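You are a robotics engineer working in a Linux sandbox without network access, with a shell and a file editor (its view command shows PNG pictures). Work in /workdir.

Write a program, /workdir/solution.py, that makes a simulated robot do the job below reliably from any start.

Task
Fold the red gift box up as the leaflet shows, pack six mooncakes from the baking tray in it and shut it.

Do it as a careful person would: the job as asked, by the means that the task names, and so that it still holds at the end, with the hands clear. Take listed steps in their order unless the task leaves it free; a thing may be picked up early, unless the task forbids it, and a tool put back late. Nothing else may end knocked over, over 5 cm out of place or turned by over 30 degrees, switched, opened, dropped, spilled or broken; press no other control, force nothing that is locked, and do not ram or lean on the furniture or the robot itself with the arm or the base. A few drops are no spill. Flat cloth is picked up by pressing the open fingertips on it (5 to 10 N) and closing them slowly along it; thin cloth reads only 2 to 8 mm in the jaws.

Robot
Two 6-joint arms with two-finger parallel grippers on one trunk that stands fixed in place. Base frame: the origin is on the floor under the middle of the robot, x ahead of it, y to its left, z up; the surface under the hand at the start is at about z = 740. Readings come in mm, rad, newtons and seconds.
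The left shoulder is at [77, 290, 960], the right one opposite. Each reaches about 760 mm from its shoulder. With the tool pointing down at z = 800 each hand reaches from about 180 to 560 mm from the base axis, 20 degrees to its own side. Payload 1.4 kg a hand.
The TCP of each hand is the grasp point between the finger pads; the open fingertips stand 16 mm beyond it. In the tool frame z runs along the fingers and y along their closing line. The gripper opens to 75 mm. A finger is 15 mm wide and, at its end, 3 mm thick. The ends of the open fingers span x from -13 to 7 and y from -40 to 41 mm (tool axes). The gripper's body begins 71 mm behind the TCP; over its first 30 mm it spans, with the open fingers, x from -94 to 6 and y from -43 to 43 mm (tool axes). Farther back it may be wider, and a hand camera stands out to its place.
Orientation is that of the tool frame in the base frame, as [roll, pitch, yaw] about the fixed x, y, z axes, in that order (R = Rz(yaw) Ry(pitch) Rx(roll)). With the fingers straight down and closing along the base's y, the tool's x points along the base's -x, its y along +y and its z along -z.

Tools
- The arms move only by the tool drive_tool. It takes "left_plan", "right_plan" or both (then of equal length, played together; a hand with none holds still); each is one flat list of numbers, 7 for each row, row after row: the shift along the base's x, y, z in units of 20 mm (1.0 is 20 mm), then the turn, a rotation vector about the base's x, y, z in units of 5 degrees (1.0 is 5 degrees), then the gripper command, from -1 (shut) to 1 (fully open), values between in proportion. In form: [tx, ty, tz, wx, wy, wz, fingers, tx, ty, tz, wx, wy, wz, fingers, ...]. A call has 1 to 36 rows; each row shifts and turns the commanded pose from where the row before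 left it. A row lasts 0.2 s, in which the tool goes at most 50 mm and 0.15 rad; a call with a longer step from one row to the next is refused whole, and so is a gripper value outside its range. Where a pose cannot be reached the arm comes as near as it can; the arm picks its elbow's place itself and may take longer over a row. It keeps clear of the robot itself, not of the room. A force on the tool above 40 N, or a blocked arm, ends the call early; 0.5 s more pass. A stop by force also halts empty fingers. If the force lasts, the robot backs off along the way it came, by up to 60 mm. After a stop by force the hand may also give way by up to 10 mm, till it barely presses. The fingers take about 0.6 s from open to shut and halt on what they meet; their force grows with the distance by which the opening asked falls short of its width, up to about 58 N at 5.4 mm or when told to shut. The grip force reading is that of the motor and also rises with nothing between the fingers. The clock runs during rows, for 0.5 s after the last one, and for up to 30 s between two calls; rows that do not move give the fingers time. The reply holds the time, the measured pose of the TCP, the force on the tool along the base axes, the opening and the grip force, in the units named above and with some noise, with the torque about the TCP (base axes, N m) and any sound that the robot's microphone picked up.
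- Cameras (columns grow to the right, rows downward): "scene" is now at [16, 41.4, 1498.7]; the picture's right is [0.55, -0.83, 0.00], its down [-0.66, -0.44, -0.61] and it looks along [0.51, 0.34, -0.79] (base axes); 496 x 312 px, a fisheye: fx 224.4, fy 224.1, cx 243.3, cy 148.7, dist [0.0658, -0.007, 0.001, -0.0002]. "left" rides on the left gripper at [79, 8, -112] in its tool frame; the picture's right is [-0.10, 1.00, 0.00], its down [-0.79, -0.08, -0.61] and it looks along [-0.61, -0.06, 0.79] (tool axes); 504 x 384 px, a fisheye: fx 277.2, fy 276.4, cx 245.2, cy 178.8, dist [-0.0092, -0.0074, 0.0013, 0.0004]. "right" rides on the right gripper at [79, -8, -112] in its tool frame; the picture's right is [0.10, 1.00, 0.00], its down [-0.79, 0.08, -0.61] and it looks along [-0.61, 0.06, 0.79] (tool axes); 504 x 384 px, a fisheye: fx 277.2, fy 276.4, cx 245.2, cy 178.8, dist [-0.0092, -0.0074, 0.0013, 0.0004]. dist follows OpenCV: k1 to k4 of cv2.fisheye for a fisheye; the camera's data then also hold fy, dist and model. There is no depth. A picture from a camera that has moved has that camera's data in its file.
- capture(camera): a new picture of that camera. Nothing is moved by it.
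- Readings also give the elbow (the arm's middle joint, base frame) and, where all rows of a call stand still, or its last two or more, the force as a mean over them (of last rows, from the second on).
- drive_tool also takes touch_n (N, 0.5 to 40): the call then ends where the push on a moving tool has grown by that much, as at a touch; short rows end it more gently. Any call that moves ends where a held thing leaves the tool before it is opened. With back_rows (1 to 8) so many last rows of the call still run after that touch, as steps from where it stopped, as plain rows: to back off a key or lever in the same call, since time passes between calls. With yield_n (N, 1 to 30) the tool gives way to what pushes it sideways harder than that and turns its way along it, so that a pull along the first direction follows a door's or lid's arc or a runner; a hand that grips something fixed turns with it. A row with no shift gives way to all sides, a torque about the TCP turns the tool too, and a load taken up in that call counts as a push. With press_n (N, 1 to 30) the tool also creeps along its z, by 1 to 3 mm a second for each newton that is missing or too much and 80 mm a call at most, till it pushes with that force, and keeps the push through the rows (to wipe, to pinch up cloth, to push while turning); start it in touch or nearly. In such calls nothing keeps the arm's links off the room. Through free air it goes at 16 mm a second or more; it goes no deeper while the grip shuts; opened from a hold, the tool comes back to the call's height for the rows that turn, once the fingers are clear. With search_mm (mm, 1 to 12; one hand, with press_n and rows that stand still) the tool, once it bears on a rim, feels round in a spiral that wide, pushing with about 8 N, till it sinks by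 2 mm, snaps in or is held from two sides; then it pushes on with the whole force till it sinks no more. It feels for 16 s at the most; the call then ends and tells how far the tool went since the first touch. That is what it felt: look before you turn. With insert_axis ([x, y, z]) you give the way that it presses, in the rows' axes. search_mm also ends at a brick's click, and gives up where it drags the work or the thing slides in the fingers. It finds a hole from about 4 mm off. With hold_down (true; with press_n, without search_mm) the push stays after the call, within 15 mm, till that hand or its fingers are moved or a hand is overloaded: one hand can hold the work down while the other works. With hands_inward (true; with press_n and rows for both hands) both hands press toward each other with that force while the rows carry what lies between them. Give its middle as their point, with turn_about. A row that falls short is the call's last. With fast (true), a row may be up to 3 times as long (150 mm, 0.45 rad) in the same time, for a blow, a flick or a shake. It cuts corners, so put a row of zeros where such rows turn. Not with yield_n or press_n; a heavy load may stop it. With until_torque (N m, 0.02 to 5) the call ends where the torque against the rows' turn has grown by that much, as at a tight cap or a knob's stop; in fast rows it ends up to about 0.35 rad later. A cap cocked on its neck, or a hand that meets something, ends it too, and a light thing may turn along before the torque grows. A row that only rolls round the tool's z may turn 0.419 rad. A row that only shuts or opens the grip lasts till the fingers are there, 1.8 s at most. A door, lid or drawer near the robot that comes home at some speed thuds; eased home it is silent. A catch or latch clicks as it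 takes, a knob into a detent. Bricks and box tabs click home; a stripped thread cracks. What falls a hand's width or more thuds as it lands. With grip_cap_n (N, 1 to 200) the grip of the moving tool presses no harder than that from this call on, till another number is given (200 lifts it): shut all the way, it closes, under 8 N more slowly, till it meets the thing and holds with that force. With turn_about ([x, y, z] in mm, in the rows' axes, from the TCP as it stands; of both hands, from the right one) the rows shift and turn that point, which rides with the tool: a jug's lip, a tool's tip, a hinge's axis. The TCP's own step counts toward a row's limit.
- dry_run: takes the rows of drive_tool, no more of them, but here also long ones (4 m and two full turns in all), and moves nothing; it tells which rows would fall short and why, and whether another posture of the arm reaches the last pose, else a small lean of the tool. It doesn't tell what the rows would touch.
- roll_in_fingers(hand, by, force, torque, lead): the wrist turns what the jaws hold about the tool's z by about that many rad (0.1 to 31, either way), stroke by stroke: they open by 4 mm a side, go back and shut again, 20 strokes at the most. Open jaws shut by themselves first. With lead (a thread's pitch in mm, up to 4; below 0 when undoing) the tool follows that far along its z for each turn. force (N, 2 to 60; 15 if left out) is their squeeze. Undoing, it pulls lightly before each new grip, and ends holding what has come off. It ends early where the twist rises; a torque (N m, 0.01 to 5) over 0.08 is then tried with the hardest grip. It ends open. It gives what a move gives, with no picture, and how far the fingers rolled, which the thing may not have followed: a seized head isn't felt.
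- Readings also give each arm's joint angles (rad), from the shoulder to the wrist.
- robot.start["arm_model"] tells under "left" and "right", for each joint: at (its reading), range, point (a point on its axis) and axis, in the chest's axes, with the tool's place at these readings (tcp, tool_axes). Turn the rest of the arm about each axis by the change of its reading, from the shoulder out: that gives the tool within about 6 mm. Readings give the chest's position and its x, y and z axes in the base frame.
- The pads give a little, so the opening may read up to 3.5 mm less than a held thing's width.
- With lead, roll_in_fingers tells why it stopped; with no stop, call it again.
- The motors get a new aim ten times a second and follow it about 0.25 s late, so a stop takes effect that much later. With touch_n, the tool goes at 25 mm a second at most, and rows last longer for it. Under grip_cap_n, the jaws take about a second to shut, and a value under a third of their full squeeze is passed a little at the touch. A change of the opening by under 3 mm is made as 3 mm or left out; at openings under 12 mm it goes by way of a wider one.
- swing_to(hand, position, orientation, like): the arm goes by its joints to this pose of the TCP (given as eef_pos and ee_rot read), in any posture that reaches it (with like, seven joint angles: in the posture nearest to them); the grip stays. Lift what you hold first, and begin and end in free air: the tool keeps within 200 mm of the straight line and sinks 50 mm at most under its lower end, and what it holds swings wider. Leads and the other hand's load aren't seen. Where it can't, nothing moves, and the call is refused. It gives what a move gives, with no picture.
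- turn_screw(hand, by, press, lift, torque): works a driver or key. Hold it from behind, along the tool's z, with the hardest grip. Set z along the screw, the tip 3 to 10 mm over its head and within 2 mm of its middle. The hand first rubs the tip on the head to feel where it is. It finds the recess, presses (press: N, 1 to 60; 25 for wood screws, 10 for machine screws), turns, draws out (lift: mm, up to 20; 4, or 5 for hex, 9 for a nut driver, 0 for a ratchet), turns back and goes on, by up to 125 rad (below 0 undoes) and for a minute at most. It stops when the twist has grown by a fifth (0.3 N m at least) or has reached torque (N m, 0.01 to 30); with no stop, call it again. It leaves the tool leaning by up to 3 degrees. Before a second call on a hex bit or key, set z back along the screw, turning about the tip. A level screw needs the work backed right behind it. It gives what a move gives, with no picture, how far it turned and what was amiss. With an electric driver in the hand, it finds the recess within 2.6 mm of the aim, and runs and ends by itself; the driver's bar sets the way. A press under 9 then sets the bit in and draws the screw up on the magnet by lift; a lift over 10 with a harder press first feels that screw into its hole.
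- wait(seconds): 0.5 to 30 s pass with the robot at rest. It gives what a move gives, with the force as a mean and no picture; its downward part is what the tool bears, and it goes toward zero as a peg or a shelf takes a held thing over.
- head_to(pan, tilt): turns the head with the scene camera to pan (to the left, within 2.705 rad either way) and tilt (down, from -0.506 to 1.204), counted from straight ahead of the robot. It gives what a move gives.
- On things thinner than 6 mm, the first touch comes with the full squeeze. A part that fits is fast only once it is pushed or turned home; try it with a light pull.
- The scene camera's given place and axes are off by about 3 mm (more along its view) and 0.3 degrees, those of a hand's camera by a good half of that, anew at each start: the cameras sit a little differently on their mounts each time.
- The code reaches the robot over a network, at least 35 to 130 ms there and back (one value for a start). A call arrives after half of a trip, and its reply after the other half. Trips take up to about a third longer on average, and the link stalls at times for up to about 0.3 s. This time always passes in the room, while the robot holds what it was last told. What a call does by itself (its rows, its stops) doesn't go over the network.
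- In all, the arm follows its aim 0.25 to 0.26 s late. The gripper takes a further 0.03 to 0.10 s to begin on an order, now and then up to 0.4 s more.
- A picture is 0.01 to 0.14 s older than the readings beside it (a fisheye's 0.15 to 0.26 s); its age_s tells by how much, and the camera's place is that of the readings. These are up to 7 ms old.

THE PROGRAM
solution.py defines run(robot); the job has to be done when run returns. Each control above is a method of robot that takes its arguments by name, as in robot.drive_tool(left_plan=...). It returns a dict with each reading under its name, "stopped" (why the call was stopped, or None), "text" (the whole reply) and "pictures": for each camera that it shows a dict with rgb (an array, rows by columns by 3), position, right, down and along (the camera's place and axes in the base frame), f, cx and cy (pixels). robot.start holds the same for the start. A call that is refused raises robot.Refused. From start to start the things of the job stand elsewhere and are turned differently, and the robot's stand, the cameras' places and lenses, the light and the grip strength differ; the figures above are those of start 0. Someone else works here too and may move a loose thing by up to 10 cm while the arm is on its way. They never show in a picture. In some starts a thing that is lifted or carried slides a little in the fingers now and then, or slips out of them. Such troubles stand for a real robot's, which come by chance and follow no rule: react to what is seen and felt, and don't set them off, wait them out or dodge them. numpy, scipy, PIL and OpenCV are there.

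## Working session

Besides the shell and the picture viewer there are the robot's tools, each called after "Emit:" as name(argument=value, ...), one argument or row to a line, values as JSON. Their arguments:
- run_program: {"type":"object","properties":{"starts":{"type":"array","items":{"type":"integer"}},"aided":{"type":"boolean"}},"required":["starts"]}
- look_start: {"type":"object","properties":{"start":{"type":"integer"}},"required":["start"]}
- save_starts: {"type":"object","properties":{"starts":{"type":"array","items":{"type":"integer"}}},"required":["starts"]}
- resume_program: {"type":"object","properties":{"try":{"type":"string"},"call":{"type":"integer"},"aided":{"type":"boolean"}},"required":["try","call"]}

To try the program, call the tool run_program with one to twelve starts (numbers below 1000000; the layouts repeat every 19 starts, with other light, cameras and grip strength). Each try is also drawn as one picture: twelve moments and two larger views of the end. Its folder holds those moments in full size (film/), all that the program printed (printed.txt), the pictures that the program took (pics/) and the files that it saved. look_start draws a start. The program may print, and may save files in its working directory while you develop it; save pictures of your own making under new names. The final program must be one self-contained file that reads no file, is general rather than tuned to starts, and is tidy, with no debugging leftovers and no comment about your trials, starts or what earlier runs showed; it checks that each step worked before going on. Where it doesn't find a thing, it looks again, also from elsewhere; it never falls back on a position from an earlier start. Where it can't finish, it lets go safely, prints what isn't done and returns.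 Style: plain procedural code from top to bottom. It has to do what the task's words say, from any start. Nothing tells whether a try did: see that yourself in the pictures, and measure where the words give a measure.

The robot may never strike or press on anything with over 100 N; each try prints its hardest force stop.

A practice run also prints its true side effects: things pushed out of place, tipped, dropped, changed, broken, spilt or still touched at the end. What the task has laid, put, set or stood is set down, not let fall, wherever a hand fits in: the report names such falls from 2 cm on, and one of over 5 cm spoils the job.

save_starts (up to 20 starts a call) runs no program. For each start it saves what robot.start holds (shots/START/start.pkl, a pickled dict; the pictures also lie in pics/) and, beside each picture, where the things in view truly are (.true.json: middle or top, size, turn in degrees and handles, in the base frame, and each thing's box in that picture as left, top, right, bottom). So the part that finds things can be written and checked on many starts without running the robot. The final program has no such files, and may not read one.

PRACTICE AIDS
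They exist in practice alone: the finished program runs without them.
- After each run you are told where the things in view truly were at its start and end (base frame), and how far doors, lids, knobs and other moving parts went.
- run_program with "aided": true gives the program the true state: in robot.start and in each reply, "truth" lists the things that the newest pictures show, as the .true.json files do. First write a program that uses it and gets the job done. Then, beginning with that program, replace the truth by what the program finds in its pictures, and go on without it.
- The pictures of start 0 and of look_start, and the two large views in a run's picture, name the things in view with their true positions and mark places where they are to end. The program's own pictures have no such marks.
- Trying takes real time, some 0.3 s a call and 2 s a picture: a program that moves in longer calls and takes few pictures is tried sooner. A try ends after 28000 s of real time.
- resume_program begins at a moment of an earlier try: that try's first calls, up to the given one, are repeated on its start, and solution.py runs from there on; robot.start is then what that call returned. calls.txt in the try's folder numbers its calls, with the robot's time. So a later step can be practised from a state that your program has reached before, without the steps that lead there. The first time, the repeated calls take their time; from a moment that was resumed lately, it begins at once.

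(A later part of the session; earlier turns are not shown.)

```bash
cd /workdir/src; cat p6_strokes.py
```

```text
# ---------------------------------------------------------------- strokes

RESTS = {"left": pose(turn(Z, 25) @ DOWN, (280, 410, 1000)), "right": pose(turn(Z, -5) @ DOWN, (300, -320, 1000))}
SIDES = {"left": 1, "right": -1}
HELD = ("table", *PANELS)
STIFFNESS = 1.1      # N mm that it takes to fold 1 mm of crease
CREASE_LENGTHS = {"side": 147, "ear": 46, "front": 203, "top": 198, "inner": 198, "back": 203, "lid": 194, "flap": 184, "wing": 131}


def moment(crease):
    return STIFFNESS * CREASE_LENGTHS[crease.split()[-1]]


def pointing(along, closing):
    """The tool's orientation with its fingers along one direction, closing as nearly as can be along another."""
    z = unit(along)
    x = unit(np.cross(closing, z))
    return np.column_stack([x, np.cross(z, x), z])


def on_box(rot, point, place, gap, push=(0, 0, 0), **more):
    """A waypoint given in the box frame: this point of the tool is to be at that place.  rot may be an array of them."""
    box, tool = box_pose(), np.tile(np.eye(4), (*rot.shape[:-2], 1, 1))
    tool[..., :3, :3], tool[..., :3, 3] = rot, place - rot @ point
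    return step_to(box @ tool, gap, np.array(push, float) @ box[:3, :3].T, **more)


def backed_off(point, by, speed=140):
    """A waypoint in free air, shifted from another."""
    return step_to(shifted(point.tool, by), point.gap, speed=speed, angles=point.angles)


def lowest_corner(rot, y):
    """The point of a fingertip's edge, this far from the tool's middle, that is nearest to the table."""
    return np.array([-6 * np.clip(8 * rot[2, 0], -1, 1), y, TIP])


def with_children(crease):
    return [crease] + [name for child, p in PANELS.items() if p.parent == crease for name in with_children(child)]


def panel_at(panel, angles):
    return panel_poses({**bends(), **angles})[panel]


def lever(crease, angles, place):
    """How a place of the box moves as a crease bends, in mm for each rad."""
    frame = panel_at(crease, angles)
    return np.cross(frame[:3, :3] @ PANELS[crease].axis, place - carry(frame, PANELS[crease].pivot))


def hold_path(spot, rot, force, brace, flattened):
    """Press a panel onto the table with the shut fingers, which may flatten some creases."""
    def at(z, push=(0, 0, 0), **more):
        return on_box(rot, lowest_corner(rot, 0), np.r_[spot, z], 0, push, angles=flattened, **more)
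    return [at(100), at(12, speed=60 if flattened else 100), at(CARD, speed=30), at(CARD, -force * Z, speed=60), at(CARD, np.r_[brace, -force], speed=60)]


FLOOR_SPOTS = [(u, v) for u in (-42, 0, 42) for v in (-66, 0, 66)]


def holds(force, best, brace=(0, 0), spots=FLOOR_SPOTS, **flattened):
    """Ways to hold the box down, near the best spot if there is room."""
    leans = [(0, 0)] + [(lean, way) for lean in (14, 28, 40) for way in range(0, 360, 45)]
    return [(np.hypot(u - best[0], v - best[1]) / 12 + (lean / 12) ** 2,
             partial(hold_path, (u, v), turn(turn(Z, way)[0], lean) @ turn(Z, spin) @ DOWN, force, brace, flattened))
            for u, v in spots for lean, way in leans for spin in range(0, 360, 45)]


def in_wall(wall, spot):
    """The middle of an upright wall's thickness at a spot of the blank.  The front wall is double."""
    return carry(panel_at(wall, {wall: 90}), np.r_[spot, CARD / 2 + 3.5 * (wall == "front")])


def wall_grips(walls, pitches):
    """Ways to pinch one of these upright walls from above: cost, wall, spot and the tool's orientation."""
    grips = []
    for wall in walls:
        s = SIDES.get(wall.split()[0], 0)
        spots, across = ([(u, s * 118) for u in (-35, -10, 15, 35)], Y) if s else ([(-94, v) for v in (-60, -20, 20, 60)], X)
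        grips += [((pitch / 18) ** 2, wall, spot, turn(across, pitch) @ pointing(-Z, flip * across)) for spot in spots for pitch in pitches for flip in (1, -1)]
    return grips


def standing_walls():
    angles = bends()
    return [name + " side" for name in SIDES if angles[name + " side"] > 60] + ["front"] * int(angles["top"] + angles["inner"] > 170)


def clamp_path(wall, spot, rot, force):
    """Pinch a standing wall, which sets it upright, and press the box onto the table by it."""
    place = in_wall(wall, spot)

    def at(gap, back=0, push=(0, 0, 0), **more):
        return on_box(rot, (TIP + back) * Z, place, gap, push, **more)
    return [at(50, 85), at(50, speed=70, then=partial(squeeze, force=200, seconds=0)), at(0), at(0, 0, -force * Z, speed=60, angles={wall: 90})]


def clamps(force):
    """Ways to hold the box by a wall."""
    return [(cost, partial(clamp_path, wall, spot, rot, force)) for cost, wall, spot, rot in wall_grips(standing_walls(), range(-36, 37, 12))]


def lift_path(crease, panel, rim, inward, rot, squeeze, top):
    """Start a crease: the pad of one finger slides along the table against a panel's cut edge and takes it up by
    friction.  If the panel does not hang on the crease, the whole blank tilts up about it."""
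    gap, down, hinge = 34, -6 * Z, PANELS[crease]
    sense = 1 if panel in with_children(crease) else -1
    pad = lowest_corner(rot, -np.sign(rot[:, 1] @ inward) * gap / 2)
    rim = carry(panel_at(panel, {}), np.r_[rim, 0]) * (1, 1, 0)
    pull = 1.8 * moment(crease) / np.linalg.norm(lever(crease, {}, rim))

    def at(place, push=(0, 0, 0), along=0, **more):
        return on_box(turn(hinge.axis, sense * along) @ rot, pad, place, gap, push, **more)

    def raised(angle, share):
        bend = about(hinge.pivot, hinge.axis, sense * angle)
        changes = tipped(crease, angle) if sense < 0 else {crease: angle}
        push = squeeze * bend[:3, :3] @ inward + share * pull * bend[:3, 2]
        return at(carry(bend, rim), push, 0.85 * max(angle - 8, 0), speed=40 + 1.5 * angle, angles=changes)
    outside, rest = rim - 6 * inward, 0.5 * (top - 20)
    path = [at(outside + 70 * Z), at(outside + 9 * Z, speed=100), at(outside - Z, speed=25),
            at(outside, down, speed=40, then=partial(rests_on, level=0)),
            at(rim, down + 3 * inward, speed=25), at(rim, down + (squeeze + 1) * inward, speed=40)]
    path += [raised(angle, min(angle / 10, 1)) for angle in (0, 3, 8, 16, 24, 32, top)]
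    path[-1].then = partial(keep_still, seconds=1)
    path += [raised(angle, 0) for angle in np.linspace(top, rest, 4)[1:]]
    loose = backed_off(path[-1], -14 * box_pose()[:3, :3] @ inward, 40)
    return path + [loose, backed_off(loose, 60 * Z)]


def lifts(crease, rims, squeeze, top):
    """Ways to start a crease, at any of these places: cost, panel, place on its rim, and the direction onto it."""
    return [(cost + (pitch / 14) ** 2,
             partial(lift_path, crease, panel, rim, inward, turn(np.cross(inward, Z), 11) @ turn(inward, pitch) @ pointing(-Z, flip * inward), squeeze, top))
            for cost, panel, rim, inward in rims for pitch in range(-40, 41, 10) for flip in (1, -1)]


def tipped(crease, angle, raised=0):
    """What changes when the box tips up about a crease whose panel stays on the table."""
    hinge = PANELS[crease]
    middle = carry(box_pose() @ about(hinge.pivot, hinge.axis, -angle), np.zeros(3)) + raised * Z
    return {crease: angle, **dict(zip(("roll", "pitch", "x", "y", "z"), (*(-angle * hinge.axis[:2]), *middle)))}


def tilt_path(crease, wall, spot, rot, top):
    """Start a crease with the table's help: pinch a side wall hard and tip the box up about the crease."""
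    hinge, place = PANELS[crease], in_wall(wall, spot)

    def at(angle, gap, back=0, **more):
        bend, raised = about(hinge.pivot, hinge.axis, -angle), min(angle / 4, 5)
        changes = {**tipped(crease, angle, raised), wall: 90}
        return on_box(bend[:3, :3] @ rot, (TIP + back) * Z, carry(bend, place) + raised * Z, gap, angles=changes, **more)
    path = [at(0, 44, 90), at(0, 44, speed=70, then=partial(squeeze, force=200, seconds=0))]
    path += [at(angle, 0, speed=70) for angle in np.linspace(0, top, 6)[1:]]
    path[-1].then = partial(keep_still, seconds=3)
    path += [at(angle, 0, speed=70) for angle in np.linspace(top, 0, 5)[1:]]
    path += [at(0, 44), at(0, 44, 75)]
    path[-1].angles = {crease: 0.55 * (top - 20)}
    return path


def contact(crease, panel, angles, rim, inward, rot, overlap, finger=0):
    """Where a fingertip must be to bear on a panel's outer face, reaching over a place of its rim, and the force that
    folds the crease from there.  A finger that stands steeper than the panel bears on the rim with its flank."""
    def part(vectors, direction, least):
        return np.maximum(vectors @ direction, least)[..., None]
    frame = panel_at(panel, angles)
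    edge, normal, across, along = carry(frame, np.r_[rim, 0]), frame[:3, 2], frame[:3, :3] @ inward, rot[..., 2]
    steep = part(along, -normal, 0)
    way = np.where(steep, along, across)
    tip = edge + way * np.minimum(overlap / np.hypot(steep, part(way, across, 0.4)), (edge[2] - 1.5) / part(way, -Z, 0.01))
    press = unit(normal * part(along, across, 0.05) + across * steep)
    used = FINGER * finger >= abs(finger) if finger else FINGER != 0
    points = (HAND_CENTRES[used] - TIP * Z) @ np.swapaxes(rot, -1, -2) + (tip - edge)[..., None, :]
    depths = [(points @ d + HAND_RADII[used]) / part(press, d, 0.01) for d in (normal, across)]
    tip = tip - press * np.minimum(*depths).max(-1, keepdims=True)
    push = unit(press + 0.35 * normal)
    arm = (lever(crease, angles, np.where(steep, edge, tip)) * push).sum(-1, keepdims=True)
    return tip, push * np.minimum(moment(crease) / np.maximum(arm, 1), 9)


def overhang(rot, normal):
    """By how much the shut fingers, 29 mm up, stand out beyond their tips in a direction."""
    reach = (normal @ rot) @ HAND_CENTRES.T + HAND_RADII
    return reach[..., HAND_CENTRES[:, 2] == -13].max(-1) - reach[..., HAND_CENTRES[:, 2] == 15].max(-1)


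def sweep_path(crease, panel, rim, inward, overlap, course, hold, rest, by_tip, rots):
    """Fold a crease by pushing a panel with the shut fingers through a course of angles; then let it spring back.
    Each waypoint has its own orientation.  by_tip asks that the fingers' flanks stay off the panel's rim."""
    rots = iter(rots)

    def at(angles, share=1, away=0, up=0, **more):
        rot = next(rots)
        tip, push = contact(crease, panel, angles, rim, inward, rot, overlap)
        tip = tip - away * unit(push * (1, 1, 0.2))
        tip[..., 2] = np.maximum(tip[..., 2], 1 + 6 * abs(rot[..., 2, 0])) + up
        normal = panel_at(panel, angles)[:3, 2]
        askew = np.degrees(np.arccos(np.clip(unit(push) @ normal, -1, 1)))
        cost = share * (np.maximum(overhang(rot, normal) + 3, 0) / 1.8 if by_tip else askew / 10) ** 2
        return on_box(rot, TIP * Z, tip, 0, share * push, angles=angles, cost=cost, **more)
    path = [at(course[0], 0, 12, up, speed=speed) for up, speed in ((80, 140), (45, 140), (10, 140), (0, 40))]
    path += [at(course[0], 0.5, speed=40)] + [at(angles, speed=70, guessed=True) for angles in course[1:] + course[-1:]]
    path[-1].then = partial(keep_still, seconds=hold)
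    path += [at(angles, 0, speed=90) for angles in course[-2::-1] if angles[crease] > rest + 10]
    return path + [at({**course[-1], crease: rest}, 0, 12, up, speed=speed) for up, speed in ((0, 90), (35, 140), (70, 140))]


def keep_still(hand, seconds):
    if seconds:
        take_reply(S.robot.wait(seconds=seconds)); S.calls += 1; S.last = S.now; log('wait', tstr())


def sweeps(crease, panel, rims, lean, overlap, course, hold, rest):
    """Ways to push a panel over: the fingers lean in across the rim, with their flat side first if they can."""
    choices = []
    for cost, rim, inward, toward in rims:
        for pitch in range(-36, 37, 12):
            for spin in (0, 25, -25, 50, -50):
                for flip in (1, -1):
                    rot = turn(np.cross(toward, Z), lean) @ turn(toward, pitch) @ turn(Z, spin) @ pointing(-Z, flip * toward)
                    if rot[:, 0] @ toward > -0.2:
                        choices.append((cost + (pitch / 14) ** 2 + (spin / 16) ** 2, partial(sweep_path, crease, panel, rim, inward, overlap, course, hold, rest, False, repeat(rot))))
    return choices


def course_of(crease, end, **fixed):
    start = bends()[crease]
    return [{**fixed, crease: angle} for angle in np.linspace(start, end, int(abs(end - start) / 16) + 2)]


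def roll_path(creases, panel, rim, inward, rot, course):
    """Fold a panel over with the leading finger.  The other finger comes to stand just behind the panel it hangs on."""
    base = PANELS[creases[0]].parent
    back = panel_at(base, course[-1])
    face, normal = carry(back, PANELS[creases[0]].pivot * (1, 1, 0)), back[:3, 2]
    finger, standing = np.sign(rot[:, 1] @ normal), next(iter(course[0]))

    def at(angles, share=1, away=0, **more):
        fold = sum(angles.get(c, 0) for c in creases)
        crease = creases[-1] if angles.get(creases[-1], 0) > 0 else creases[0] if fold > 0 else standing
        tip, push = contact(crease, panel, angles, rim, inward, rot, np.interp(angles[standing], (25, 70), (24, 19)), finger)
        tip = tip - away * unit(push)
        gap = np.interp(fold, (15, 75), (14, 62)) if fold < 91 else min((tip - face) @ normal + np.interp(fold, (90, 120), (22, 10)), 62)
        push = push - (fold > 91) * (push @ normal) * normal
        return on_box(rot, np.array([0, finger * gap / 2, TIP]), tip, gap, share * push, angles=angles, **more)
    first = at(course[0], 0, 14, speed=60)
    return [backed_off(first, -60 * first.tool[:3, 2]), first, at(course[0], 0.4, speed=60)] + [at(angles, speed=60, guessed=True) for angles in course[1:]]


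def lock_path(v, rot, course):
    """Roll the front wall over the ears, squeeze its inner wall upright and press the top so that the tabs click."""
    locked = {"front": 90, "top": 90, "inner": 90}

    def at(u, z, gap, down=0, angles=locked, **more):
        return on_box(rot, TIP * Z, np.array([u, v, z]), gap, -down * Z, angles=angles, **more)
    path = roll_path(("top", "inner"), "inner", (-179, v), X, rot, course)
    path[-1].then = partial(set_opening, gap=27)
    path += [at(-66.5, z, 27, 11, {**locked, "inner": 60}, speed=40) for z in (30, 10)]
    path[-1].then = squeeze_home
    path += [at(-73, 10, 30, speed=40), at(-73, 68, 30, then=partial(set_opening, gap=0))]
    return path + [at(-73, 54, 0, speed=30), at(-73, 54, 0, 20, speed=50, then=partial(keep_still, seconds=0.5)), at(-73, 54, 0), at(-73, 85, 0)]


def squeeze_home(hand):
    """Squeeze the double wall until its two layers meet; between squeezes the fingers slide deeper."""
    for _ in range(4):
        squeeze(hand, 200, 0)
        gap = S.now[hand + "_finger_gap"]
        if gap < 10.5:
            return set_opening(hand, 20)
        set_opening(hand, gap + 9)
        go(hand, step_to(S.goal[hand].tool, push=S.goal[hand].push - 3 * Z))
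    return False


def set_opening(hand, gap):
    send({hand: [(S.aim[hand], gap)] * 3}, grip_cap_n=200)


def squeeze(hand, force, seconds):
    """Shut the fingers with this force where the hand is."""
    send({hand: [(S.aim[hand], 0)] * 7}, grip_cap_n=force)
    keep_still(hand, seconds)


def twist_path(crease, panel, spot, rot, course, hold, opening, slip=0):
    """Pinch a panel at a spot and carry it through a course of a crease's angles, then back to where it will rest.
    rot is the tool's orientation as it would be on the flat blank.  With slip, the pinch is light, and the panel makes
    that share of its turn between the fingers."""
    grasp, rest = pose(rot, np.r_[spot, CARD / 2] - TIP * rot[:, 2]), max(0.55 * (course[-1] - 12), bends()[crease])
    axis = (box_pose() @ panel_at(crease, {}))[:3, :3] @ PANELS[crease].axis

    def at(angle, gap, back=0, **more):
        tool = nudged(box_pose() @ panel_at(panel, {crease: angle}) @ grasp, np.r_[0, 0, 0, -slip * (angle - course[0]) * axis])
        return step_to(shifted(tool, -back * tool[:3, 2]), gap, angles={crease: angle}, **more)
    path = [at(course[0], opening, 70), at(course[0], opening, speed=70, then=partial(squeeze, force=9 if slip else 200, seconds=0))]
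    path += [at(angle, 0) for angle in course[1:]]
    path[-1].then = partial(keep_still, seconds=hold)
    return path + [at(angle, 0) for angle in np.linspace(course[-1], rest, 6)[1:]] + [at(rest, 30), at(rest, 30, 60)]


def shift_path(wall, spot, rot, target):
    """Slide the box to another pose (x, y, yaw), pinching a standing wall at this spot; rot is the tool's in the wall's frame."""
    grasp = panel_at(wall, {}) @ pose(rot, np.r_[spot, CARD / 2] - TIP * rot[:, 2])

    def at(share, gap, back=0, **more):
        changes = {name: S.mean[SHAPE.index(name)] * (1 - share) + share * value for name, value in zip(("x", "y", "yaw"), target)}
        return step_to(box_pose(shape_with(changes)[BOX]) @ grasp @ pose(place=-back * Z), gap, angles=changes, **more)
    path = [at(0, 44, 90), at(0, 44, speed=70, then=partial(squeeze, force=15, seconds=0))]
    return path + [at(share, 0, speed=60) for share in (0.25, 0.5, 0.75, 1)] + [at(1, 44), at(1, 44, 80)]


CAKE_GRIP, CAKE_GIVE = 4.8, 0.58      # N to hold a cake with, and mm that it gives for each N
SLOTS = [(u, v) for u in (-32, 28) for v in (60, 0, -60)]


def over_cake(rot, foot, gap, up=0, **more):
    """A waypoint with the fingers round a cake that stands on this point (base frame), or so far above that."""
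    tool = np.tile(np.eye(4), (*rot.shape[:-2], 1, 1))
    tool[..., :3, :3], tool[..., :3, 3] = rot, foot + (15 + up) * Z - 10 * rot[..., 2]
    return step_to(tool, gap, **more)


def cake_path(name, slot, first, second):
    """Take a cake with the first orientation and set it into a slot of the box with the second."""
    start, end = S.cakes[name], carry(box_pose(), (*slot, CARD))
    swing, way, carried = to_rotvec(second @ first.T), np.linalg.norm(end - start), partial(over_cake, gap=None, held=CAKE_WIDTH)
    path = [over_cake(first, start, 72, 75), over_cake(first, start, 66, 32, speed=80, then=settle),
            over_cake(first, start, 66, speed=50, then=take_cake), carried(first, start, up=38, speed=70)]
    for t in np.linspace(0, 1, 7)[1:]:
        foot = start + t * (end - start)
        outside = np.max(np.abs(carry(inverse(box_pose()), foot)[:2]) - (80, 103))
        path.append(carried(from_rotvec(t * swing) @ first, foot, up=38 if outside > 35 + way / 6 else 64, speed=130))
    return path + [carried(second, end, up=60, then=settle), carried(second, end, up=30, speed=60), carried(second, end, up=-1, speed=35, then=release_cake),
                   over_cake(second, end, 55, 30, speed=60, held=0), over_cake(second, end, 55, 80)]


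def take_cake(hand):
    """Close on a cake step by step, just so far that it is held without a dent."""
    gap = CAKE_WIDTH - 0.8 - CAKE_GIVE * CAKE_GRIP
    closed = send({hand: [(S.aim[hand], gap + 3.3 * more) for more in (4, 3, 3, 2, 2, 1, 1, 1, 0, 0, 0)]})
    return closed and S.now[hand + "_grip_force"] > 2


def release_cake(hand):
    log('   release, off by', carry(tool_pose(hand), TIP * Z) - carry(S.goal[hand].tool, TIP * Z))
    send({hand: [(S.aim[hand], 55)] * 5})


HANDED_OVER, PROPPED = 34, 63      # the lid's angles at which one hand takes it from the other, and that one props it


def swing_path(v, start, rots):
    """Hook the flap, and pull the back wall upright and the lid over.  The last two waypoints let go."""
    rots, (back, lid, flap) = iter(rots), start

    def at(crease, angles, share=1, away=0, up=0, **more):
        rot, angles = next(rots), dict(zip(("back", "lid", "flap"), angles))
        tip, push = contact(crease, "flap", angles, (311, v), -X, rot, 16)
        cost = (np.maximum(overhang(rot, panel_at("flap", angles)[:3, 2]) + 3, 0) / (1.8 if angles["lid"] > 25 else 7)) ** 2
        return on_box(rot, TIP * Z, tip - away * unit(push * (1, 1, 0.2)) + up * Z, 0, share * push, angles=angles, cost=cost, **more)
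    path = [at("back", start, 0, 14, up, speed=speed) for up, speed in ((70, 140), (35, 140), (0, 70))]
    path += [at("back", (back + t * (90 - back), lid + 6 * t, flap + 8 * t), t, speed=70, guessed=t > 0) for t in np.linspace(0, 1, 6)]
    path += [at("lid", (90, angle, flap + 8), speed=70, guessed=True) for angle in np.linspace(lid + 6, HANDED_OVER, 3)[1:]]
    return path + [at("lid", (90, HANDED_OVER + 4, flap + 8), 0, up=up) for up in (22, 50)]


def tuck_path(v, rot, rest):
    """Take the lid over with one finger on the flap and lower it.  With the back wall propped, after the sixth
    waypoint, that finger pushes the flap in behind the front wall while the other keeps the lid down and presses it home."""
    finger, spot = -np.sign(rot[0, 1]), np.array([293, v, 0])
    across, rising = -finger * rot[:, 1], panel_at("lid", {"back": 90, "lid": 70})
    gap = (carry(panel_at("flap", {"back": 90, "lid": 70, "flap": 110}), spot) - rising[:3, 3]) @ rising[:3, 2] / -(across @ rising[:3, 2])
    corner = lowest_corner(rot, finger * gap / 2)

    def at(lid, flap, share=1, by=(0, 0, 0), **more):
        angles = {"back": 90, "lid": lid, "flap": flap}
        place = carry(panel_at("flap", angles), spot)
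        arms = [lever(name, angles, place) for name in ("lid", "flap")]
        push = np.linalg.solve([*arms, Y], [moment("lid"), moment("flap") * min((flap - rest) / 40, 1), 0])
        return on_box(rot, corner, place + by, gap, share * push, angles=angles, **more)

    def on_top(u, z, lid, down=0, **more):
        angles = {"back": 90, "lid": lid, "flap": 100 if lid < 90 else 92}
        return on_box(rot, corner * (1, -1, 1), np.array([u, v, z]), gap, -down * Z, angles=angles, **more)
    path = [at(HANDED_OVER, rest + 8, 0, (0, 0, up), speed=speed) for up, speed in ((55, 140), (15, 90))]
    path += [at(lid, rest + 8, speed=60, guessed=True) for lid in np.linspace(HANDED_OVER + 4, PROPPED, 4)]
    path += [at(lid, flap, speed=70, guessed=True) for lid, flap in ((66, 112), (71, 114), (76, 112))]
    return path + [on_top(-58, 76, 80, 3, speed=40), on_top(-58, 52, 90, 4, speed=40),
                   on_top(-58, 52, 90, 7, speed=40, then=partial(keep_still, seconds=4)), on_top(-58, 52, 90), on_top(-64, 100, 90, speed=60)]


def prop_path(v, rot, rest):
    """Stand the open fingers firmly on the table, so that their straight edges touch the back wall's top from behind."""
    rise = rot[:, 2] * 46 / rot[2, 2]
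    place = np.array([78.5 - rise[0], v - rise[1], 30 * abs(rot[2, 1])])

    def at(back, z, push=(0, 0, 0), **more):
        return on_box(rot, np.array([6, 0, TIP]), place + (back, 0, z), 60, push, angles={"back": 90, "lid": PROPPED, "flap": rest + 8}, **more)
    return [at(30, 75), at(12, 25), at(4, 10, speed=60), at(-2, 4, speed=30), at(-2, 0, speed=30), at(-2, 0, -18 * Z, speed=60)]


def props(v, rest):
    """Ways to prop the back wall."""
    return [(abs(aside) / 6 + (lean / 6) ** 2 + (roll / 6) ** 2, partial(prop_path, v + aside, turn(Y, -lean) @ turn(X, roll) @ DOWN, rest))
            for aside in (0, -15, 15) for lean in (2, 8, 14) for roll in (0, -10, 10, -20, 20)]
```

```bash
cd /workdir/src; cat p7_steps.py dev.py xc.py x12.py; cat ../last.sh ../sum.sh; cat ../tmp/off.py
```

```text
# ---------------------------------------------------------------- the steps of the job

def go_to_rest(hand):
    travel(hand, RESTS[hand], 75)


def carry_out(choices, touched, hold_choices=None):
    """Plan a stroke, hold the box with the other hand if it takes that, make the stroke and take both hands away."""
    cost, hand, stroke, hold = choose(choices, ("table", *touched), hold_choices)
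    log('PLAN', show((cost, hand, stroke, hold)))
    if hand is None:
        raise Failed("no pose of the hands fits")
    if hold:
        travel(other(hand), hold()[0].tool, hold()[0].gap)
        look(other(hand))
        holding = hold()
        follow(other(hand), holding)
        before = bends()
        for name, value in holding[-1].angles.items():
            expect(name, value, 2)
        box_may_have_moved(3)
    travel(hand, stroke()[0].tool, stroke()[0].gap)
    if not (hold and "back" in holding[-1].angles):
        look(hand)
    path = stroke()
    allowed(hand, path)
    done = follow(hand, path)
    if not done:
        raise Failed("stopped")
    if hold:
        go(other(hand), *[step_to(p.tool, p.gap, speed=80) for p in holding[-2::-1]])
        for name in holding[-1].angles:
            expect(name, before[name], 4)
    for name, value in path[-1].angles.items():
        if hold and name in holding[-1].angles: continue
        if name in CREASES or name in ('x', 'y', 'yaw') and not hold:
            expect(name, value, 8)
    box_may_have_moved(3)
    cheat()
    look(hand)
    for each in (hand, other(hand))[:1 + bool(hold)]:
        go_to_rest(each)
    look("scene")
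    cheat()


def side_lift_job(name):
    s, far = SIDES[name], other(name) + " side"
    rims = [(abs(u) / 20, far, (u, -s * 151.2), s * Y) for u in (0, -45, 45)]
    return lifts(name + " side", rims, 7 if bends()[far] < 6 else 4, 40), list(PANELS), holds(18, (0, 126 * s), (0, -2 * s), [(u, 126 * s) for u in (0, -35, 35)])


def side_sweep_job(name):
    s, crease = SIDES[name], name + " side"
    rims = [(abs(u) / 20, (u, s * 151.2), -s * Y, -s * Y) for u in (0, -45, 45)]
    return sweeps(crease, crease, rims, 30, 14, course_of(crease, 155), 10, 88), with_children(crease), holds(20, (0, -66 * s), (0, 2 * s))


def ear_job(name, end, top, wait=0):
    s, e, crease = SIDES[name], -1 if end == "front" else 1, f"{name} {end} ear"
    stroke = partial(sweep_path, crease, crease, (e * 123, s * 143), -s * Y, 29, course_of(crease, top), wait, 0.57 * top, True)
    return steered(stroke, ("table", crease, end)), [crease, end], holds(14, (0, -66 * s)) + [(cost + 6, hold) for cost, hold in clamps(8)]


def tilt_job(crease, tops):
    walls = [name + " side" for name in SIDES]
    choices = [(cost / 2 + (tops[0] - top) / 2, partial(tilt_path, crease, wall, spot, rot, top))
               for top in tops for cost, wall, spot, rot in wall_grips(walls, range(-56, 57, 7))]
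    return choices, [*walls, "floor"], None


def front_roll_job():
    course = course_of("front", 90) + [{"front": 90, "top": min(b, 90), "inner": max(b - 90, 0)} for b in range(15, 121, 15)]
    choices = [(abs(v) / 30 + (pitch / 14) ** 2 + (lean / 6) ** 2,
                partial(lock_path, v, turn(Y, -lean) @ turn(X, pitch) @ pointing(-Z, flip * X), course))
               for v in (0, -28, 28) for pitch in range(-36, 37, 12) for lean in (0, 8, -8) for flip in (1, -1)]
    return choices, [*with_children("front"), "left front ear", "right front ear", "floor"], clamps(12)


def lid_spots(s):
    return [(u, v * s) for u in (145, 185, 225) for v in (-60, -10, 40, 75)]


def wing_start_job(name):
    s, wing = SIDES[name], name + " wing"
    choices = [((105 - top) / 4 + ((pitch - 10) / 25) ** 2 + abs(u - 225) / 15,
                partial(twist_path, wing, wing, (u, s * 111), turn(Z, s * pitch) @ pointing(-s * Y, flip * Z), np.linspace(45, top, 4), 1, 75))
               for top in (105, 90, 75) for u in (210, 228) for pitch in range(-10, 51, 10) for flip in (1, -1)]
    return choices, with_children("back"), None


def wing_sweep_job(name, top=165):
    s, crease = SIDES[name], name + " wing"
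    stroke = partial(sweep_path, crease, crease, (200, s * 138.6), -s * Y, 14, course_of(crease, top, back=0), 5, 0.57 * top, False)
    return steered(stroke, ("table", crease, "lid")), [crease, "lid"], holds(18, (200, -10 * s), (0, 2 * s), lid_spots(s), back=0)


def back_job():
    course = np.linspace(bends()["back"], 90, 7)
    choices = [(6 * slip + (pitch / 20) ** 2 + (225 - u) / 15,
                partial(twist_path, "back", name + " wing", (u, s * 114), turn(Z, s * pitch) @ pointing(-s * Y, flip * Z), course, 3, 44, slip))
               for name, s in SIDES.items() for u in (205, 225) for pitch in range(-30, 31, 10) for flip in (1, -1) for slip in (0.25, 0.45, 0.65)]
    return choices, with_children("back"), holds(15, (0, 0)) + clamps(8)


def shift_job(target):
    locked = bends()["inner"] > 80
    walls = [("front", (-98, v), X) for v in (0, -60, 60)] if locked else [(n + " side", (u, s * 122), -s * Y) for n, s in (("left", 1), ("right", -1)) for u in (0, -40, 40) if bends()[n + " side"] > 50]
    choices = [((pitch / 18) ** 2, partial(shift_path, wall, spot, turn(Z, pitch) @ pointing(inward, flip * Z), target))
               for wall, spot, inward in walls for pitch in range(-45, 46, 15) for flip in (1, -1)]
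    return choices, ['left side', 'right side'] if not locked else with_children('front'), None


def flap_job():
    grips = [(pitch, v) for pitch in range(-100, 101, 10) for v in ((-68, -30, 30, 68) if abs(pitch) < 40 else (68 * np.sign(pitch),))]
    choices = [((100 - top) / 3 + start / 15,
                partial(twist_path, "flap", "flap", (288, v), turn(Z, pitch) @ pointing(-X, flip * Z), np.linspace(start, top, 5), 0, 60 + start / 3))
               for top in (100, 90, 80) for start in (0, 25, 45) for pitch, v in grips for flip in (1, -1)]
    return choices, with_children("back"), None


def cake_job(name, slot):
    choices, touched = [], [name, "tray", "floor"]
    for lean in range(-32, 49, 8):
        rots = np.array([turn(Z, yaw) @ turn(Y, -lean) @ DOWN for yaw in range(0, 360, 10)])
        for hand in HANDS:
            ends = [fitting(hand, over_cake(rots, foot, gap), ("table", *touched)) for foot, gap in ((S.cakes[name], 66), (carry(box_pose(), (*slot, CARD)), 55))]
            firsts, seconds = (index[np.argsort(tight + np.abs(q[:, 4] - 45) / 20)[:3]] for index, _, tight, _, q in ends)
            choices += [((lean / 16) ** 2, partial(cake_path, name, slot, rots[a], rots[b])) for a in firsts for b in seconds]
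    return choices, touched, None


LID_TOUCHED = ("table", "flap", "lid", "top", "inner", "front")


def lid_plan(v=0, w=60, start=None):
    start = start or [bends()[name] for name in ("back", "lid", "flap")]
    tucks = [(((lean - 28) / 6) ** 2 + (pitch / 20) ** 2, partial(tuck_path, v, turn(Y, -lean) @ turn(X, pitch) @ pointing(-Z, flip * X), start[2]))
             for lean in (16, 22, 28) for pitch in range(-40, 41, 10) for flip in (1, -1)]
    tucks = {partial(lambda tuck: tuck()[5:], tuck): (cost, tuck) for cost, tuck in tucks if any(review(h, tuck(), LID_TOUCHED) for h in HANDS)}
    cost, hand, end, prop = choose([(cost, end) for end, (cost, _) in tucks.items()], LID_TOUCHED, props(v, start[2]))
    if hand is None:
        return cost, None, None, None, None
    tuck = tucks[end][1]
    waiting = [spheres[-1:] for spheres in review(hand, tuck()[:3], LID_TOUCHED).spheres]
    best = (np.inf, None)
    for more, swing in steered(partial(swing_path, w * S.arm[other(hand)].side, start), LID_TOUCHED):
        work, end = (review(other(hand), part, LID_TOUCHED) for part in (swing(), swing()[-4:]))
        if work:
            best = min(best, (more + work.penalty + crowding(end.spheres, waiting), swing), key=lambda b: b[0])
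    return cost + best[0], hand, best[1], tuck, prop

# ---------------------------------------------------------------- development only
import pickle, os
np.set_printoptions(precision=1, suppress=True, linewidth=220)
LOG = open('log.txt', 'w')
TRUE_NAMES = {'front wall': 'front', 'wall top': 'top', 'inner wall': 'inner', 'back wall': 'back', 'lid': 'lid', 'left lid wing': 'left wing', 'right lid wing': 'right wing'}
def log(*a):
    print(*a, file=LOG, flush=True)
def truth(reply=None):
    out = {}
    for t in (reply or S.last).get('truth', []):
        n = t['name']
        if n == 'red gift box': out['box'] = (*t['centre'], t['yaw'] + 90, t['tilt'])
        elif n.startswith('red gift box ') and 'now' in t:
            n = n[13:]; n = TRUE_NAMES.get(n, n)
            out[n if n in CREASES else 'flap'] = t['now']
    return out
def short(n): return ''.join(w[0] for w in n.split()) if ' ' in n else n
def tstr():
    t = truth()
    return ' '.join(f"{short(k)}={np.round(v).astype(int)}" for k, v in t.items() if k == 'box' or abs(v - (S.seen.get(k, 0))) >= 1.5 or (S.goal['left'] and k in S.goal['left'].angles) or (S.goal['right'] and k in S.goal['right'].angles))
S.calls = 0; S.shots = 0; S.seen = {}
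def notes(a): return [l[:120] for l in a['text'].split('\n') if not l.startswith(('time', 'left_', 'right_', 'chest', 'head pan', 'left joints', 'right joints')) and l.strip()]
def trace(kind, a, b):
    if kind == 'drive':
        S.calls += 1; S.last = a; B = inverse(box_pose())
        for h in b:
            tip = carry(B @ tool_pose(h), TIP * Z); g = S.goal[h]
            e = tip - carry(B @ g.tool, TIP * Z) if g else 0
            log(f"#{S.calls} t={a['time']:.0f} {h[0]} tip", tip, 'e', e, [round(v) for k, v in g.angles.items() if k in CREASES] if g else '', 'F', B[:3, :3] @ a[h + '_contact_force'], 'gap', a[h + '_finger_gap'], a[h + '_grip_force'], a['stopped'] or '', '|', tstr(), notes(a) or '')
    elif kind == 'picture':
        S.calls += 1; S.last = a
    elif kind == 'fit':
        fit, view = a, b; S.shots += 1
        im = cv2.resize(view.rgb[:, :, ::-1], None, fx=2, fy=2, interpolation=cv2.INTER_CUBIC)
        cs, _ = cv2.findContours(view.hidden.astype(np.uint8), cv2.RETR_LIST, cv2.CHAIN_APPROX_NONE)
        cv2.drawContours(im, [c * 2 for c in cs], -1, (200, 100, 0), 1)
        if fit is not None:
            for p, ok in zip(fit.pixels, fit.agree): cv2.circle(im, tuple(np.round(2 * p + .5).astype(int)), 1, (0, 255, 0) if ok else (0, 255, 255), -1)
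            log(f"#{S.calls} look {view.name} n={len(fit.agree)} ok={fit.agree.mean():.2f} chi={fit.surprise:.0f} box", (S.mean[BOX] + fit.y[6:12])[[0, 1, 5]], ' '.join(f'{short(k)}={v:.0f}' for k, v in zip(CREASES, S.mean[BENDS] + fit.y[12:]) if abs(v - S.seen.get(k, 0)) > 3), '|', tstr())
        cv2.putText(im, f'#{S.calls}', (5, 25), 0, .8, (0, 255, 255), 2)
        cv2.imwrite(f'v{S.calls:03d}_{view.name}.jpg', im)
def save_state(name):
    pickle.dump({k: v for k, v in vars(S).items() if k not in ('robot', 'view')}, open(f'state_{name}.pkl', 'wb')); log('STATE', name, 'after call', S.calls)
def load_state(robot, path):
    vars(S).update(pickle.load(open(path, 'rb'))); S.robot = robot; S.stepwise = 0; S.seen = bends(); S.blocks = {}; S.things = {k: (*v, False)[:3] for k, v in S.things.items()}

def show(best):
    c,h,st,ho=best
    if h is None: return 'NONE'
    d=lambda r: f"z{np.round(r[:,2],1)}x{np.round(r[:,0],1)}"
    rot=box_pose()[:3,:3].T@st()[2].tool[:3,:3]
    rim=[tuple(map(int,a)) for a in st.args if isinstance(a,tuple) and len(a)==2 and not isinstance(a[0],str)]
    return f"{c:4.0f} {st.func.__name__[:-5]} {h[0]} {rim[0] if rim else ''} {d(rot)}" + (f" hold {ho.args[:1+(ho.func is clamp_path)]} {d(ho.args[1+(ho.func is clamp_path)])}" if ho else '')
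def cheat():
    t = truth(); S.seen.update(t)
    for k, v in t.items():
        if k != 'box' and abs(bends()[k] - v) > 3: log('  cheat', k, round(bends()[k]), v); expect(k, v, 2)
def things_from_truth(reply):
    S.things, S.cakes = {}, {}
    for t in reply.get('truth', []):
        if t['name'] == 'baking tray': S.things['tray'] = block(pose(turn(Z, t['yaw']), t['centre']), t['size'])
        if t['name'] == 'mooncake': place_cake(f'cake {len(S.cakes)}', np.array(t['centre']) - 12.5 * Z)
def place_cake(name, foot):
    S.cakes[name] = foot; S.things[name] = block(pose(place=foot + 12.5 * Z), (49, 49, 25), True)
def hand_rot(hand, place, lean, spin=0, roll=0):
    d = np.asarray(place)[:2] - S.arm[hand].points[0][:2]
    return turn(Z, np.degrees(np.arctan2(d[1], d[0]))) @ turn(Y, -lean) @ turn(X, roll) @ turn(Z, spin) @ DOWN
def calibrate(robot):
    begin(robot); things_from_truth(robot.start)
    move({h: [step_to(RESTS[h], 75, speed=200)] for h in HANDS})
    take_reply(robot.head_to(pan=0.35, tilt=1.1)); S.calls += 1
    view = take_picture('scene'); log('search', search_box(view), S.mean[BOX])
    fit = fit_box(view); trace('fit', fit, view); accept(fit)
    for hand, views in [('left', [(0, 0, 130, 5, 0, 0), (-30, 20, 80, 15, 45, 10), (0, 0, 60, 15, -35, -15)]), ('right', [(-30, -60, 130, 25, 0, 0), (-30, -50, 80, 35, -50, 10), (-30, -50, 60, 30, 30, -15)])]:
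        for u, v, z, lean, spin, roll in views:
            p = carry(box_pose(), (u, v, z))
            travel(hand, pose(hand_rot(hand, p, lean, spin, roll), p), 75)
            look(hand)
        go_to_rest(hand)
    look('scene')
def peek(cam='scene'):
    S.last = S.robot.capture(camera=cam); S.calls += 1; log('peek', tstr())
def do(name, job):
    log('=====', name)
    carry_out(*job); save_state(name)
def guarded(f):
    def run(robot):
        import traceback
        try: f(robot)
        except Exception: log(traceback.format_exc()[-900:]); peek()
    return run
def spring(hand):
    """force from the joints' deflection, box frame, with friction taken off in the sense last moved"""
    arm, q = S.arm[hand], read_joints(hand)
    tool, points, axes = chain(arm, q)
    J = np.cross(axes, carry(tool, TIP * Z) - points) / 1000
    d = joints_for(arm, S.aim[hand]) - q
    f = np.linalg.lstsq(J * GIVE[:, None] / LAG[:, None], (d - LAG * S.sense[hand]) / LAG, rcond=None)[0]
    return box_pose()[:3, :3].T @ f
STEPS = [('ll', lambda: side_lift_job('left')), ('rl', lambda: side_lift_job('right')), ('ls', lambda: side_sweep_job('left')), ('rs', lambda: side_sweep_job('right')),
         ('lbe', lambda: ear_job('left', 'back', 156, 2)), ('lfe', lambda: ear_job('left', 'front', 160, 3)), ('rfe', lambda: ear_job('right', 'front', 160, 3)),
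         ('fl', lambda: tilt_job('front', (68, 60))), ('fr', front_roll_job),
         ('shift', lambda: shift_job((340, 150, 10))), ('rbe', lambda: ear_job('right', 'back', 156, 2)), 
         ('bl', lambda: tilt_job('back', (66, 58, 50, 42))), ('lwl', lambda: wing_start_job('left')), ('rwl', lambda: wing_start_job('right')), ('lws', lambda: wing_sweep_job('left')), ('rws', lambda: wing_sweep_job('right')),
         ('bs', back_job), ('bs2', back_job), ('shift2', lambda: shift_job((340, 130, 32))), ('flap', flap_job)]
def steps(robot, state, first, last, watch=()):
    load_state(robot, '/workdir/runs/' + state + '.pkl'); S.watch = watch
    names = [n for n, _ in STEPS]
    for name, job in STEPS[names.index(first):names.index(last) + 1]:
        S.stepwise = name in getattr(S, 'watch', ())
        do(name, job())
        t = truth()
        if name in ('ll', 'rl', 'fl', 'bl') and t.get({'ll': 'left side', 'rl': 'right side', 'fl': 'front', 'bl': 'back'}[name], 9) < 4: raise Failed('lift')
def pack(robot, slots=SLOTS):
    things_from_truth(pickle.load(open('/workdir/tmp/truth2.pkl', 'rb')))
    look('scene')
    for slot in slots:
        B = inverse(box_pose())
        for n in list(S.cakes): del S.things[n], S.cakes[n]
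        for c in find_cakes(S.view): place_cake(f'cake {len(S.cakes)}', c)
        log('seen', [np.round(carry(B, c)[:2]).astype(int).tolist() for c in S.cakes.values()])
        name = min((n for n in S.cakes if np.abs(carry(B, S.cakes[n])[:2]).max() > 110), key=lambda n: np.linalg.norm(carry(B, S.cakes[n])))
        log('=====', name, slot)
        for _ in range(3):
            c, touched, _h = cake_job(name, slot)
            cost, hand, stroke, _h = choose(c, ('table', *touched)); log('PLAN', show((cost, hand, stroke, None)))
            travel(hand, stroke()[0].tool, 72); look(hand)
            near = min(find_cakes(S.view), key=lambda c: np.linalg.norm(c - S.cakes[name])); off = near - S.cakes[name]; log('off', off)
            place_cake(name, near)
            if np.linalg.norm(off) < 12: break
        if not follow(hand, stroke()[:-5]): raise Failed('stopped')
        box_may_have_moved(2); look(hand)
        if not follow(hand, stroke()[-5:]): raise Failed('stopped')
        go_to_rest(hand); look('scene')
        log('cakes', [np.round(carry(inverse(box_pose()), t['centre'])).astype(int).tolist()[:2] for t in S.last['truth'] if t['name'] == 'mooncake'])
    place_cake(name, carry(box_pose(), (*slot, CARD)))
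    S.view = None; save_state('packed')
def assume(point, spread=5):
    for name, value in point.angles.items(): expect(name, value, spread)
def where(hand): log('   at', hand, carry(inverse(box_pose()) @ tool_pose(hand), TIP * Z), S.now[hand + '_contact_force'])
def shut_lid(robot):
    cost, hand, swing, tuck, prop = lid_plan(start=[32, 0, 50])
    helper = other(hand); log('PLAN', cost, hand)
    travel(hand, tuck()[0].tool, tuck()[0].gap); look(hand)
    follow(hand, tuck()[:3]); go(helper, step_to(shifted(S.goal[helper].tool, 50 * Z))); assume(tuck()[2])
    go_to_rest(helper)
    follow(hand, tuck()[3:6]); assume(tuck()[5])
    travel(helper, prop()[0].tool, 60); box_may_have_moved(3); look(helper); look('scene')
    follow(helper, prop()); peek()
    S.view = None; save_state('propped')
    follow(hand, tuck()[6:]); assume(tuck()[-1]); peek()
    go(helper, *[step_to(p.tool, p.gap, speed=80) for p in prop()[-2::-1]])
    for h in (hand, helper): go_to_rest(h)
    look('scene'); keep_still(hand, 10); peek()
@guarded
def run(robot):
    load_state(robot, '/workdir/runs/075_start2/state_swung.pkl'); S.stepwise = 1
    shut_lid(robot)
#!/bin/bash
cd /workdir/runs; d=$(ls -d */ | tail -1); echo $d; cat ${d}log.txt ${d}printed.txt 2>/dev/null | sed 's/ gap \([0-9.]*\) \([0-9.]*\)/ g\1,\2/; s/box=\[\([^]]*\)\]/\1/; s/  */ /g' | cut -c1-${1:-230}
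#!/bin/bash
cd /workdir; d=${2:-$(ls -d runs/* | tail -1)}; echo $d; grep -E "PLAN|DRY|^wait|STATE|cheat|look scene|Error|Failed|stop|blocked|force|line |heard|left the tool|NOTE" $d/log.txt | sed 's/box=\[\([^]]*\)\]/\1/; s/ cam \[[^]]*\]//; s/  */ /g; s/\[ /[/g; s/\. / /g' | cut -c1-230 | tail -${1:-70}
import sys, os, time, pickle
os.chdir('/workdir/tmp')
exec(open('/workdir/solution.py').read())
class Fake:
    start = pickle.load(open('/workdir/shots/3/start.pkl','rb'))
begin(Fake)
def setbox(x,y,yaw,**a):
    S.mean[[0,1,5]]=x,y,yaw; S.mean[BENDS]=0
    for k,v in a.items():
        for i,c in enumerate(CREASES):
            if c==k or c.endswith(' '+k): S.mean[BENDS.start+i]=v
from collections import Counter
def why(hand, path, touched):
    arm=S.arm[hand]; q=joints_for(arm,np.array([p.tool for p in path]))
    low = np.maximum(arm.range[:, 0], (-180, -180, 25, -180, 10, -180)); high = np.minimum(arm.range[:, 1], (180, 180, 180, 180, 170, 180))
    m=np.stack([q-low,high-q])
    if m.min()<5:
        i=np.unravel_index(m.argmin(),m.shape); return f"J{i[2]+1}{'-+'[i[0]]}", m.min()-5
    names=["table",*PANELS,*S.things]; worst=(99,)
    for k,p in enumerate(path):
        c=arm_spheres(hand,p.tool[None],p.gap)
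        blocks=[block(pose(place=(0, 0, TABLE - 500)), (4000, 4000, 1000)), *box_blocks(p.angles), *S.things.values()]
        g=distances(c,blocks)[0]; near=[n in touched for n in names]; g[:FINGER_ENDS,near]=np.inf; g[:50,near]+=8
        i=np.unravel_index(g.argmin(),g.shape); part='tip' if i[0]<34 else 'fing' if i[0]<50 else 'body' if i[0]<71 else 'cam' if i[0]<74 else 'link'
        worst=min(worst,(g.min(),f'{names[i[1]]}/{part}@{k}'))
        a=aim_for(hand,q[k],0,p.push); ca=arm_spheres(hand,a[None],p.gap)
        worst=min(worst,(distances(c,BODY)[:,:-3].min()-5,f'plate@{k}'),(distances(ca,BODY)[:,:-3].min()-8,f'plateaim@{k}'),(room_from_robot(c)-4.9,'self'),(room_from_robot(ca)-7.9,'selfaim'))
        if slack(arm,joints_for(arm,a))<1.5: return 'aimslack',0
    return ('ok ' if worst[0]>=2 else '')+worst[1], worst[0]
def WHY(job):
    S.blocks={}
    for h in HANDS:
        c=Counter(); best={}
        for cost,st in job[0]:
            r,v=why(h,st(),('table',*job[1])); c[r]+=1; best[r]=max(best.get(r,-999),v)
        print('     ',h,[(k,n,round(best[k])) for k,n in c.most_common(9)])
def T(name,job,w=False):
    t=time.time(); c,touched,h=job; b=choose(c,('table',*touched),h); print('  ',name,show(b),round(time.time()-t,1))
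    if w: WHY(job)
    return b
def load(p): load_state(Fake,'/workdir/runs/'+p+'.pkl')
def why_steered(stroke,touched):
    stages=stroke(repeat(ROTATIONS))
    for hand in HANDS:
        arm=S.arm[hand]; out=[]
        for point in stages:
            spare = slack(arm, joints_for(arm, point.tool)); own = point.cost + (1 + ROTATIONS[:, 2, 2]) * 25
            index = np.flatnonzero((spare > 7) & (own < 30))
            if len(index)==0: out.append(f'0/{(spare>7).sum()}'); continue
            centres = arm_spheres(hand, point.tool[index], point.gap)
            room = np.minimum(room_from_things(centres, point.angles, touched), room_from_robot(centres) - 12)
            out.append(f'{(room>3).sum()}/{len(index)}')
        print('    ',hand,' '.join(out))
def why_hold(job, n=6):
    c,touched,hs=job; S.blocks={}; out=[]
    for hand in HANDS:
        held=[(hc,h,review(other(hand),h(),HELD)) for hc,h in hs]; held=[x for x in held if x[2]]
        for cost,st in c:
            w=review(hand,st(),('table',*touched))
            if not w: continue
            best=max(((min(apart(a,b[-1:]).min() for a,b in zip(w.spheres,r.spheres)),i) for i,(hc,h,r) in enumerate(held)),default=None)
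            if best: out.append((round(best[0]),round(min(room_from_things(held[best[1]][2].spheres[0][-1:],p.angles,HELD).min() for p in w.path)),show((cost,hand,st,held[best[1]][1]))))
    for o in sorted(out,reverse=True)[:n]: print('    ',*o)
import json, glob
class Shot:
    def __init__(s, st): s.start = st
    def capture(s, camera): return s.start
def start_view(i, cam='scene'):
    st = pickle.load(open(f'/workdir/shots/{i}/start.pkl','rb')); begin(Shot(st))
    return take_picture(cam), json.load(open(f'/workdir/shots/{i}/pics/000_{cam}.true.json'))['things']
```

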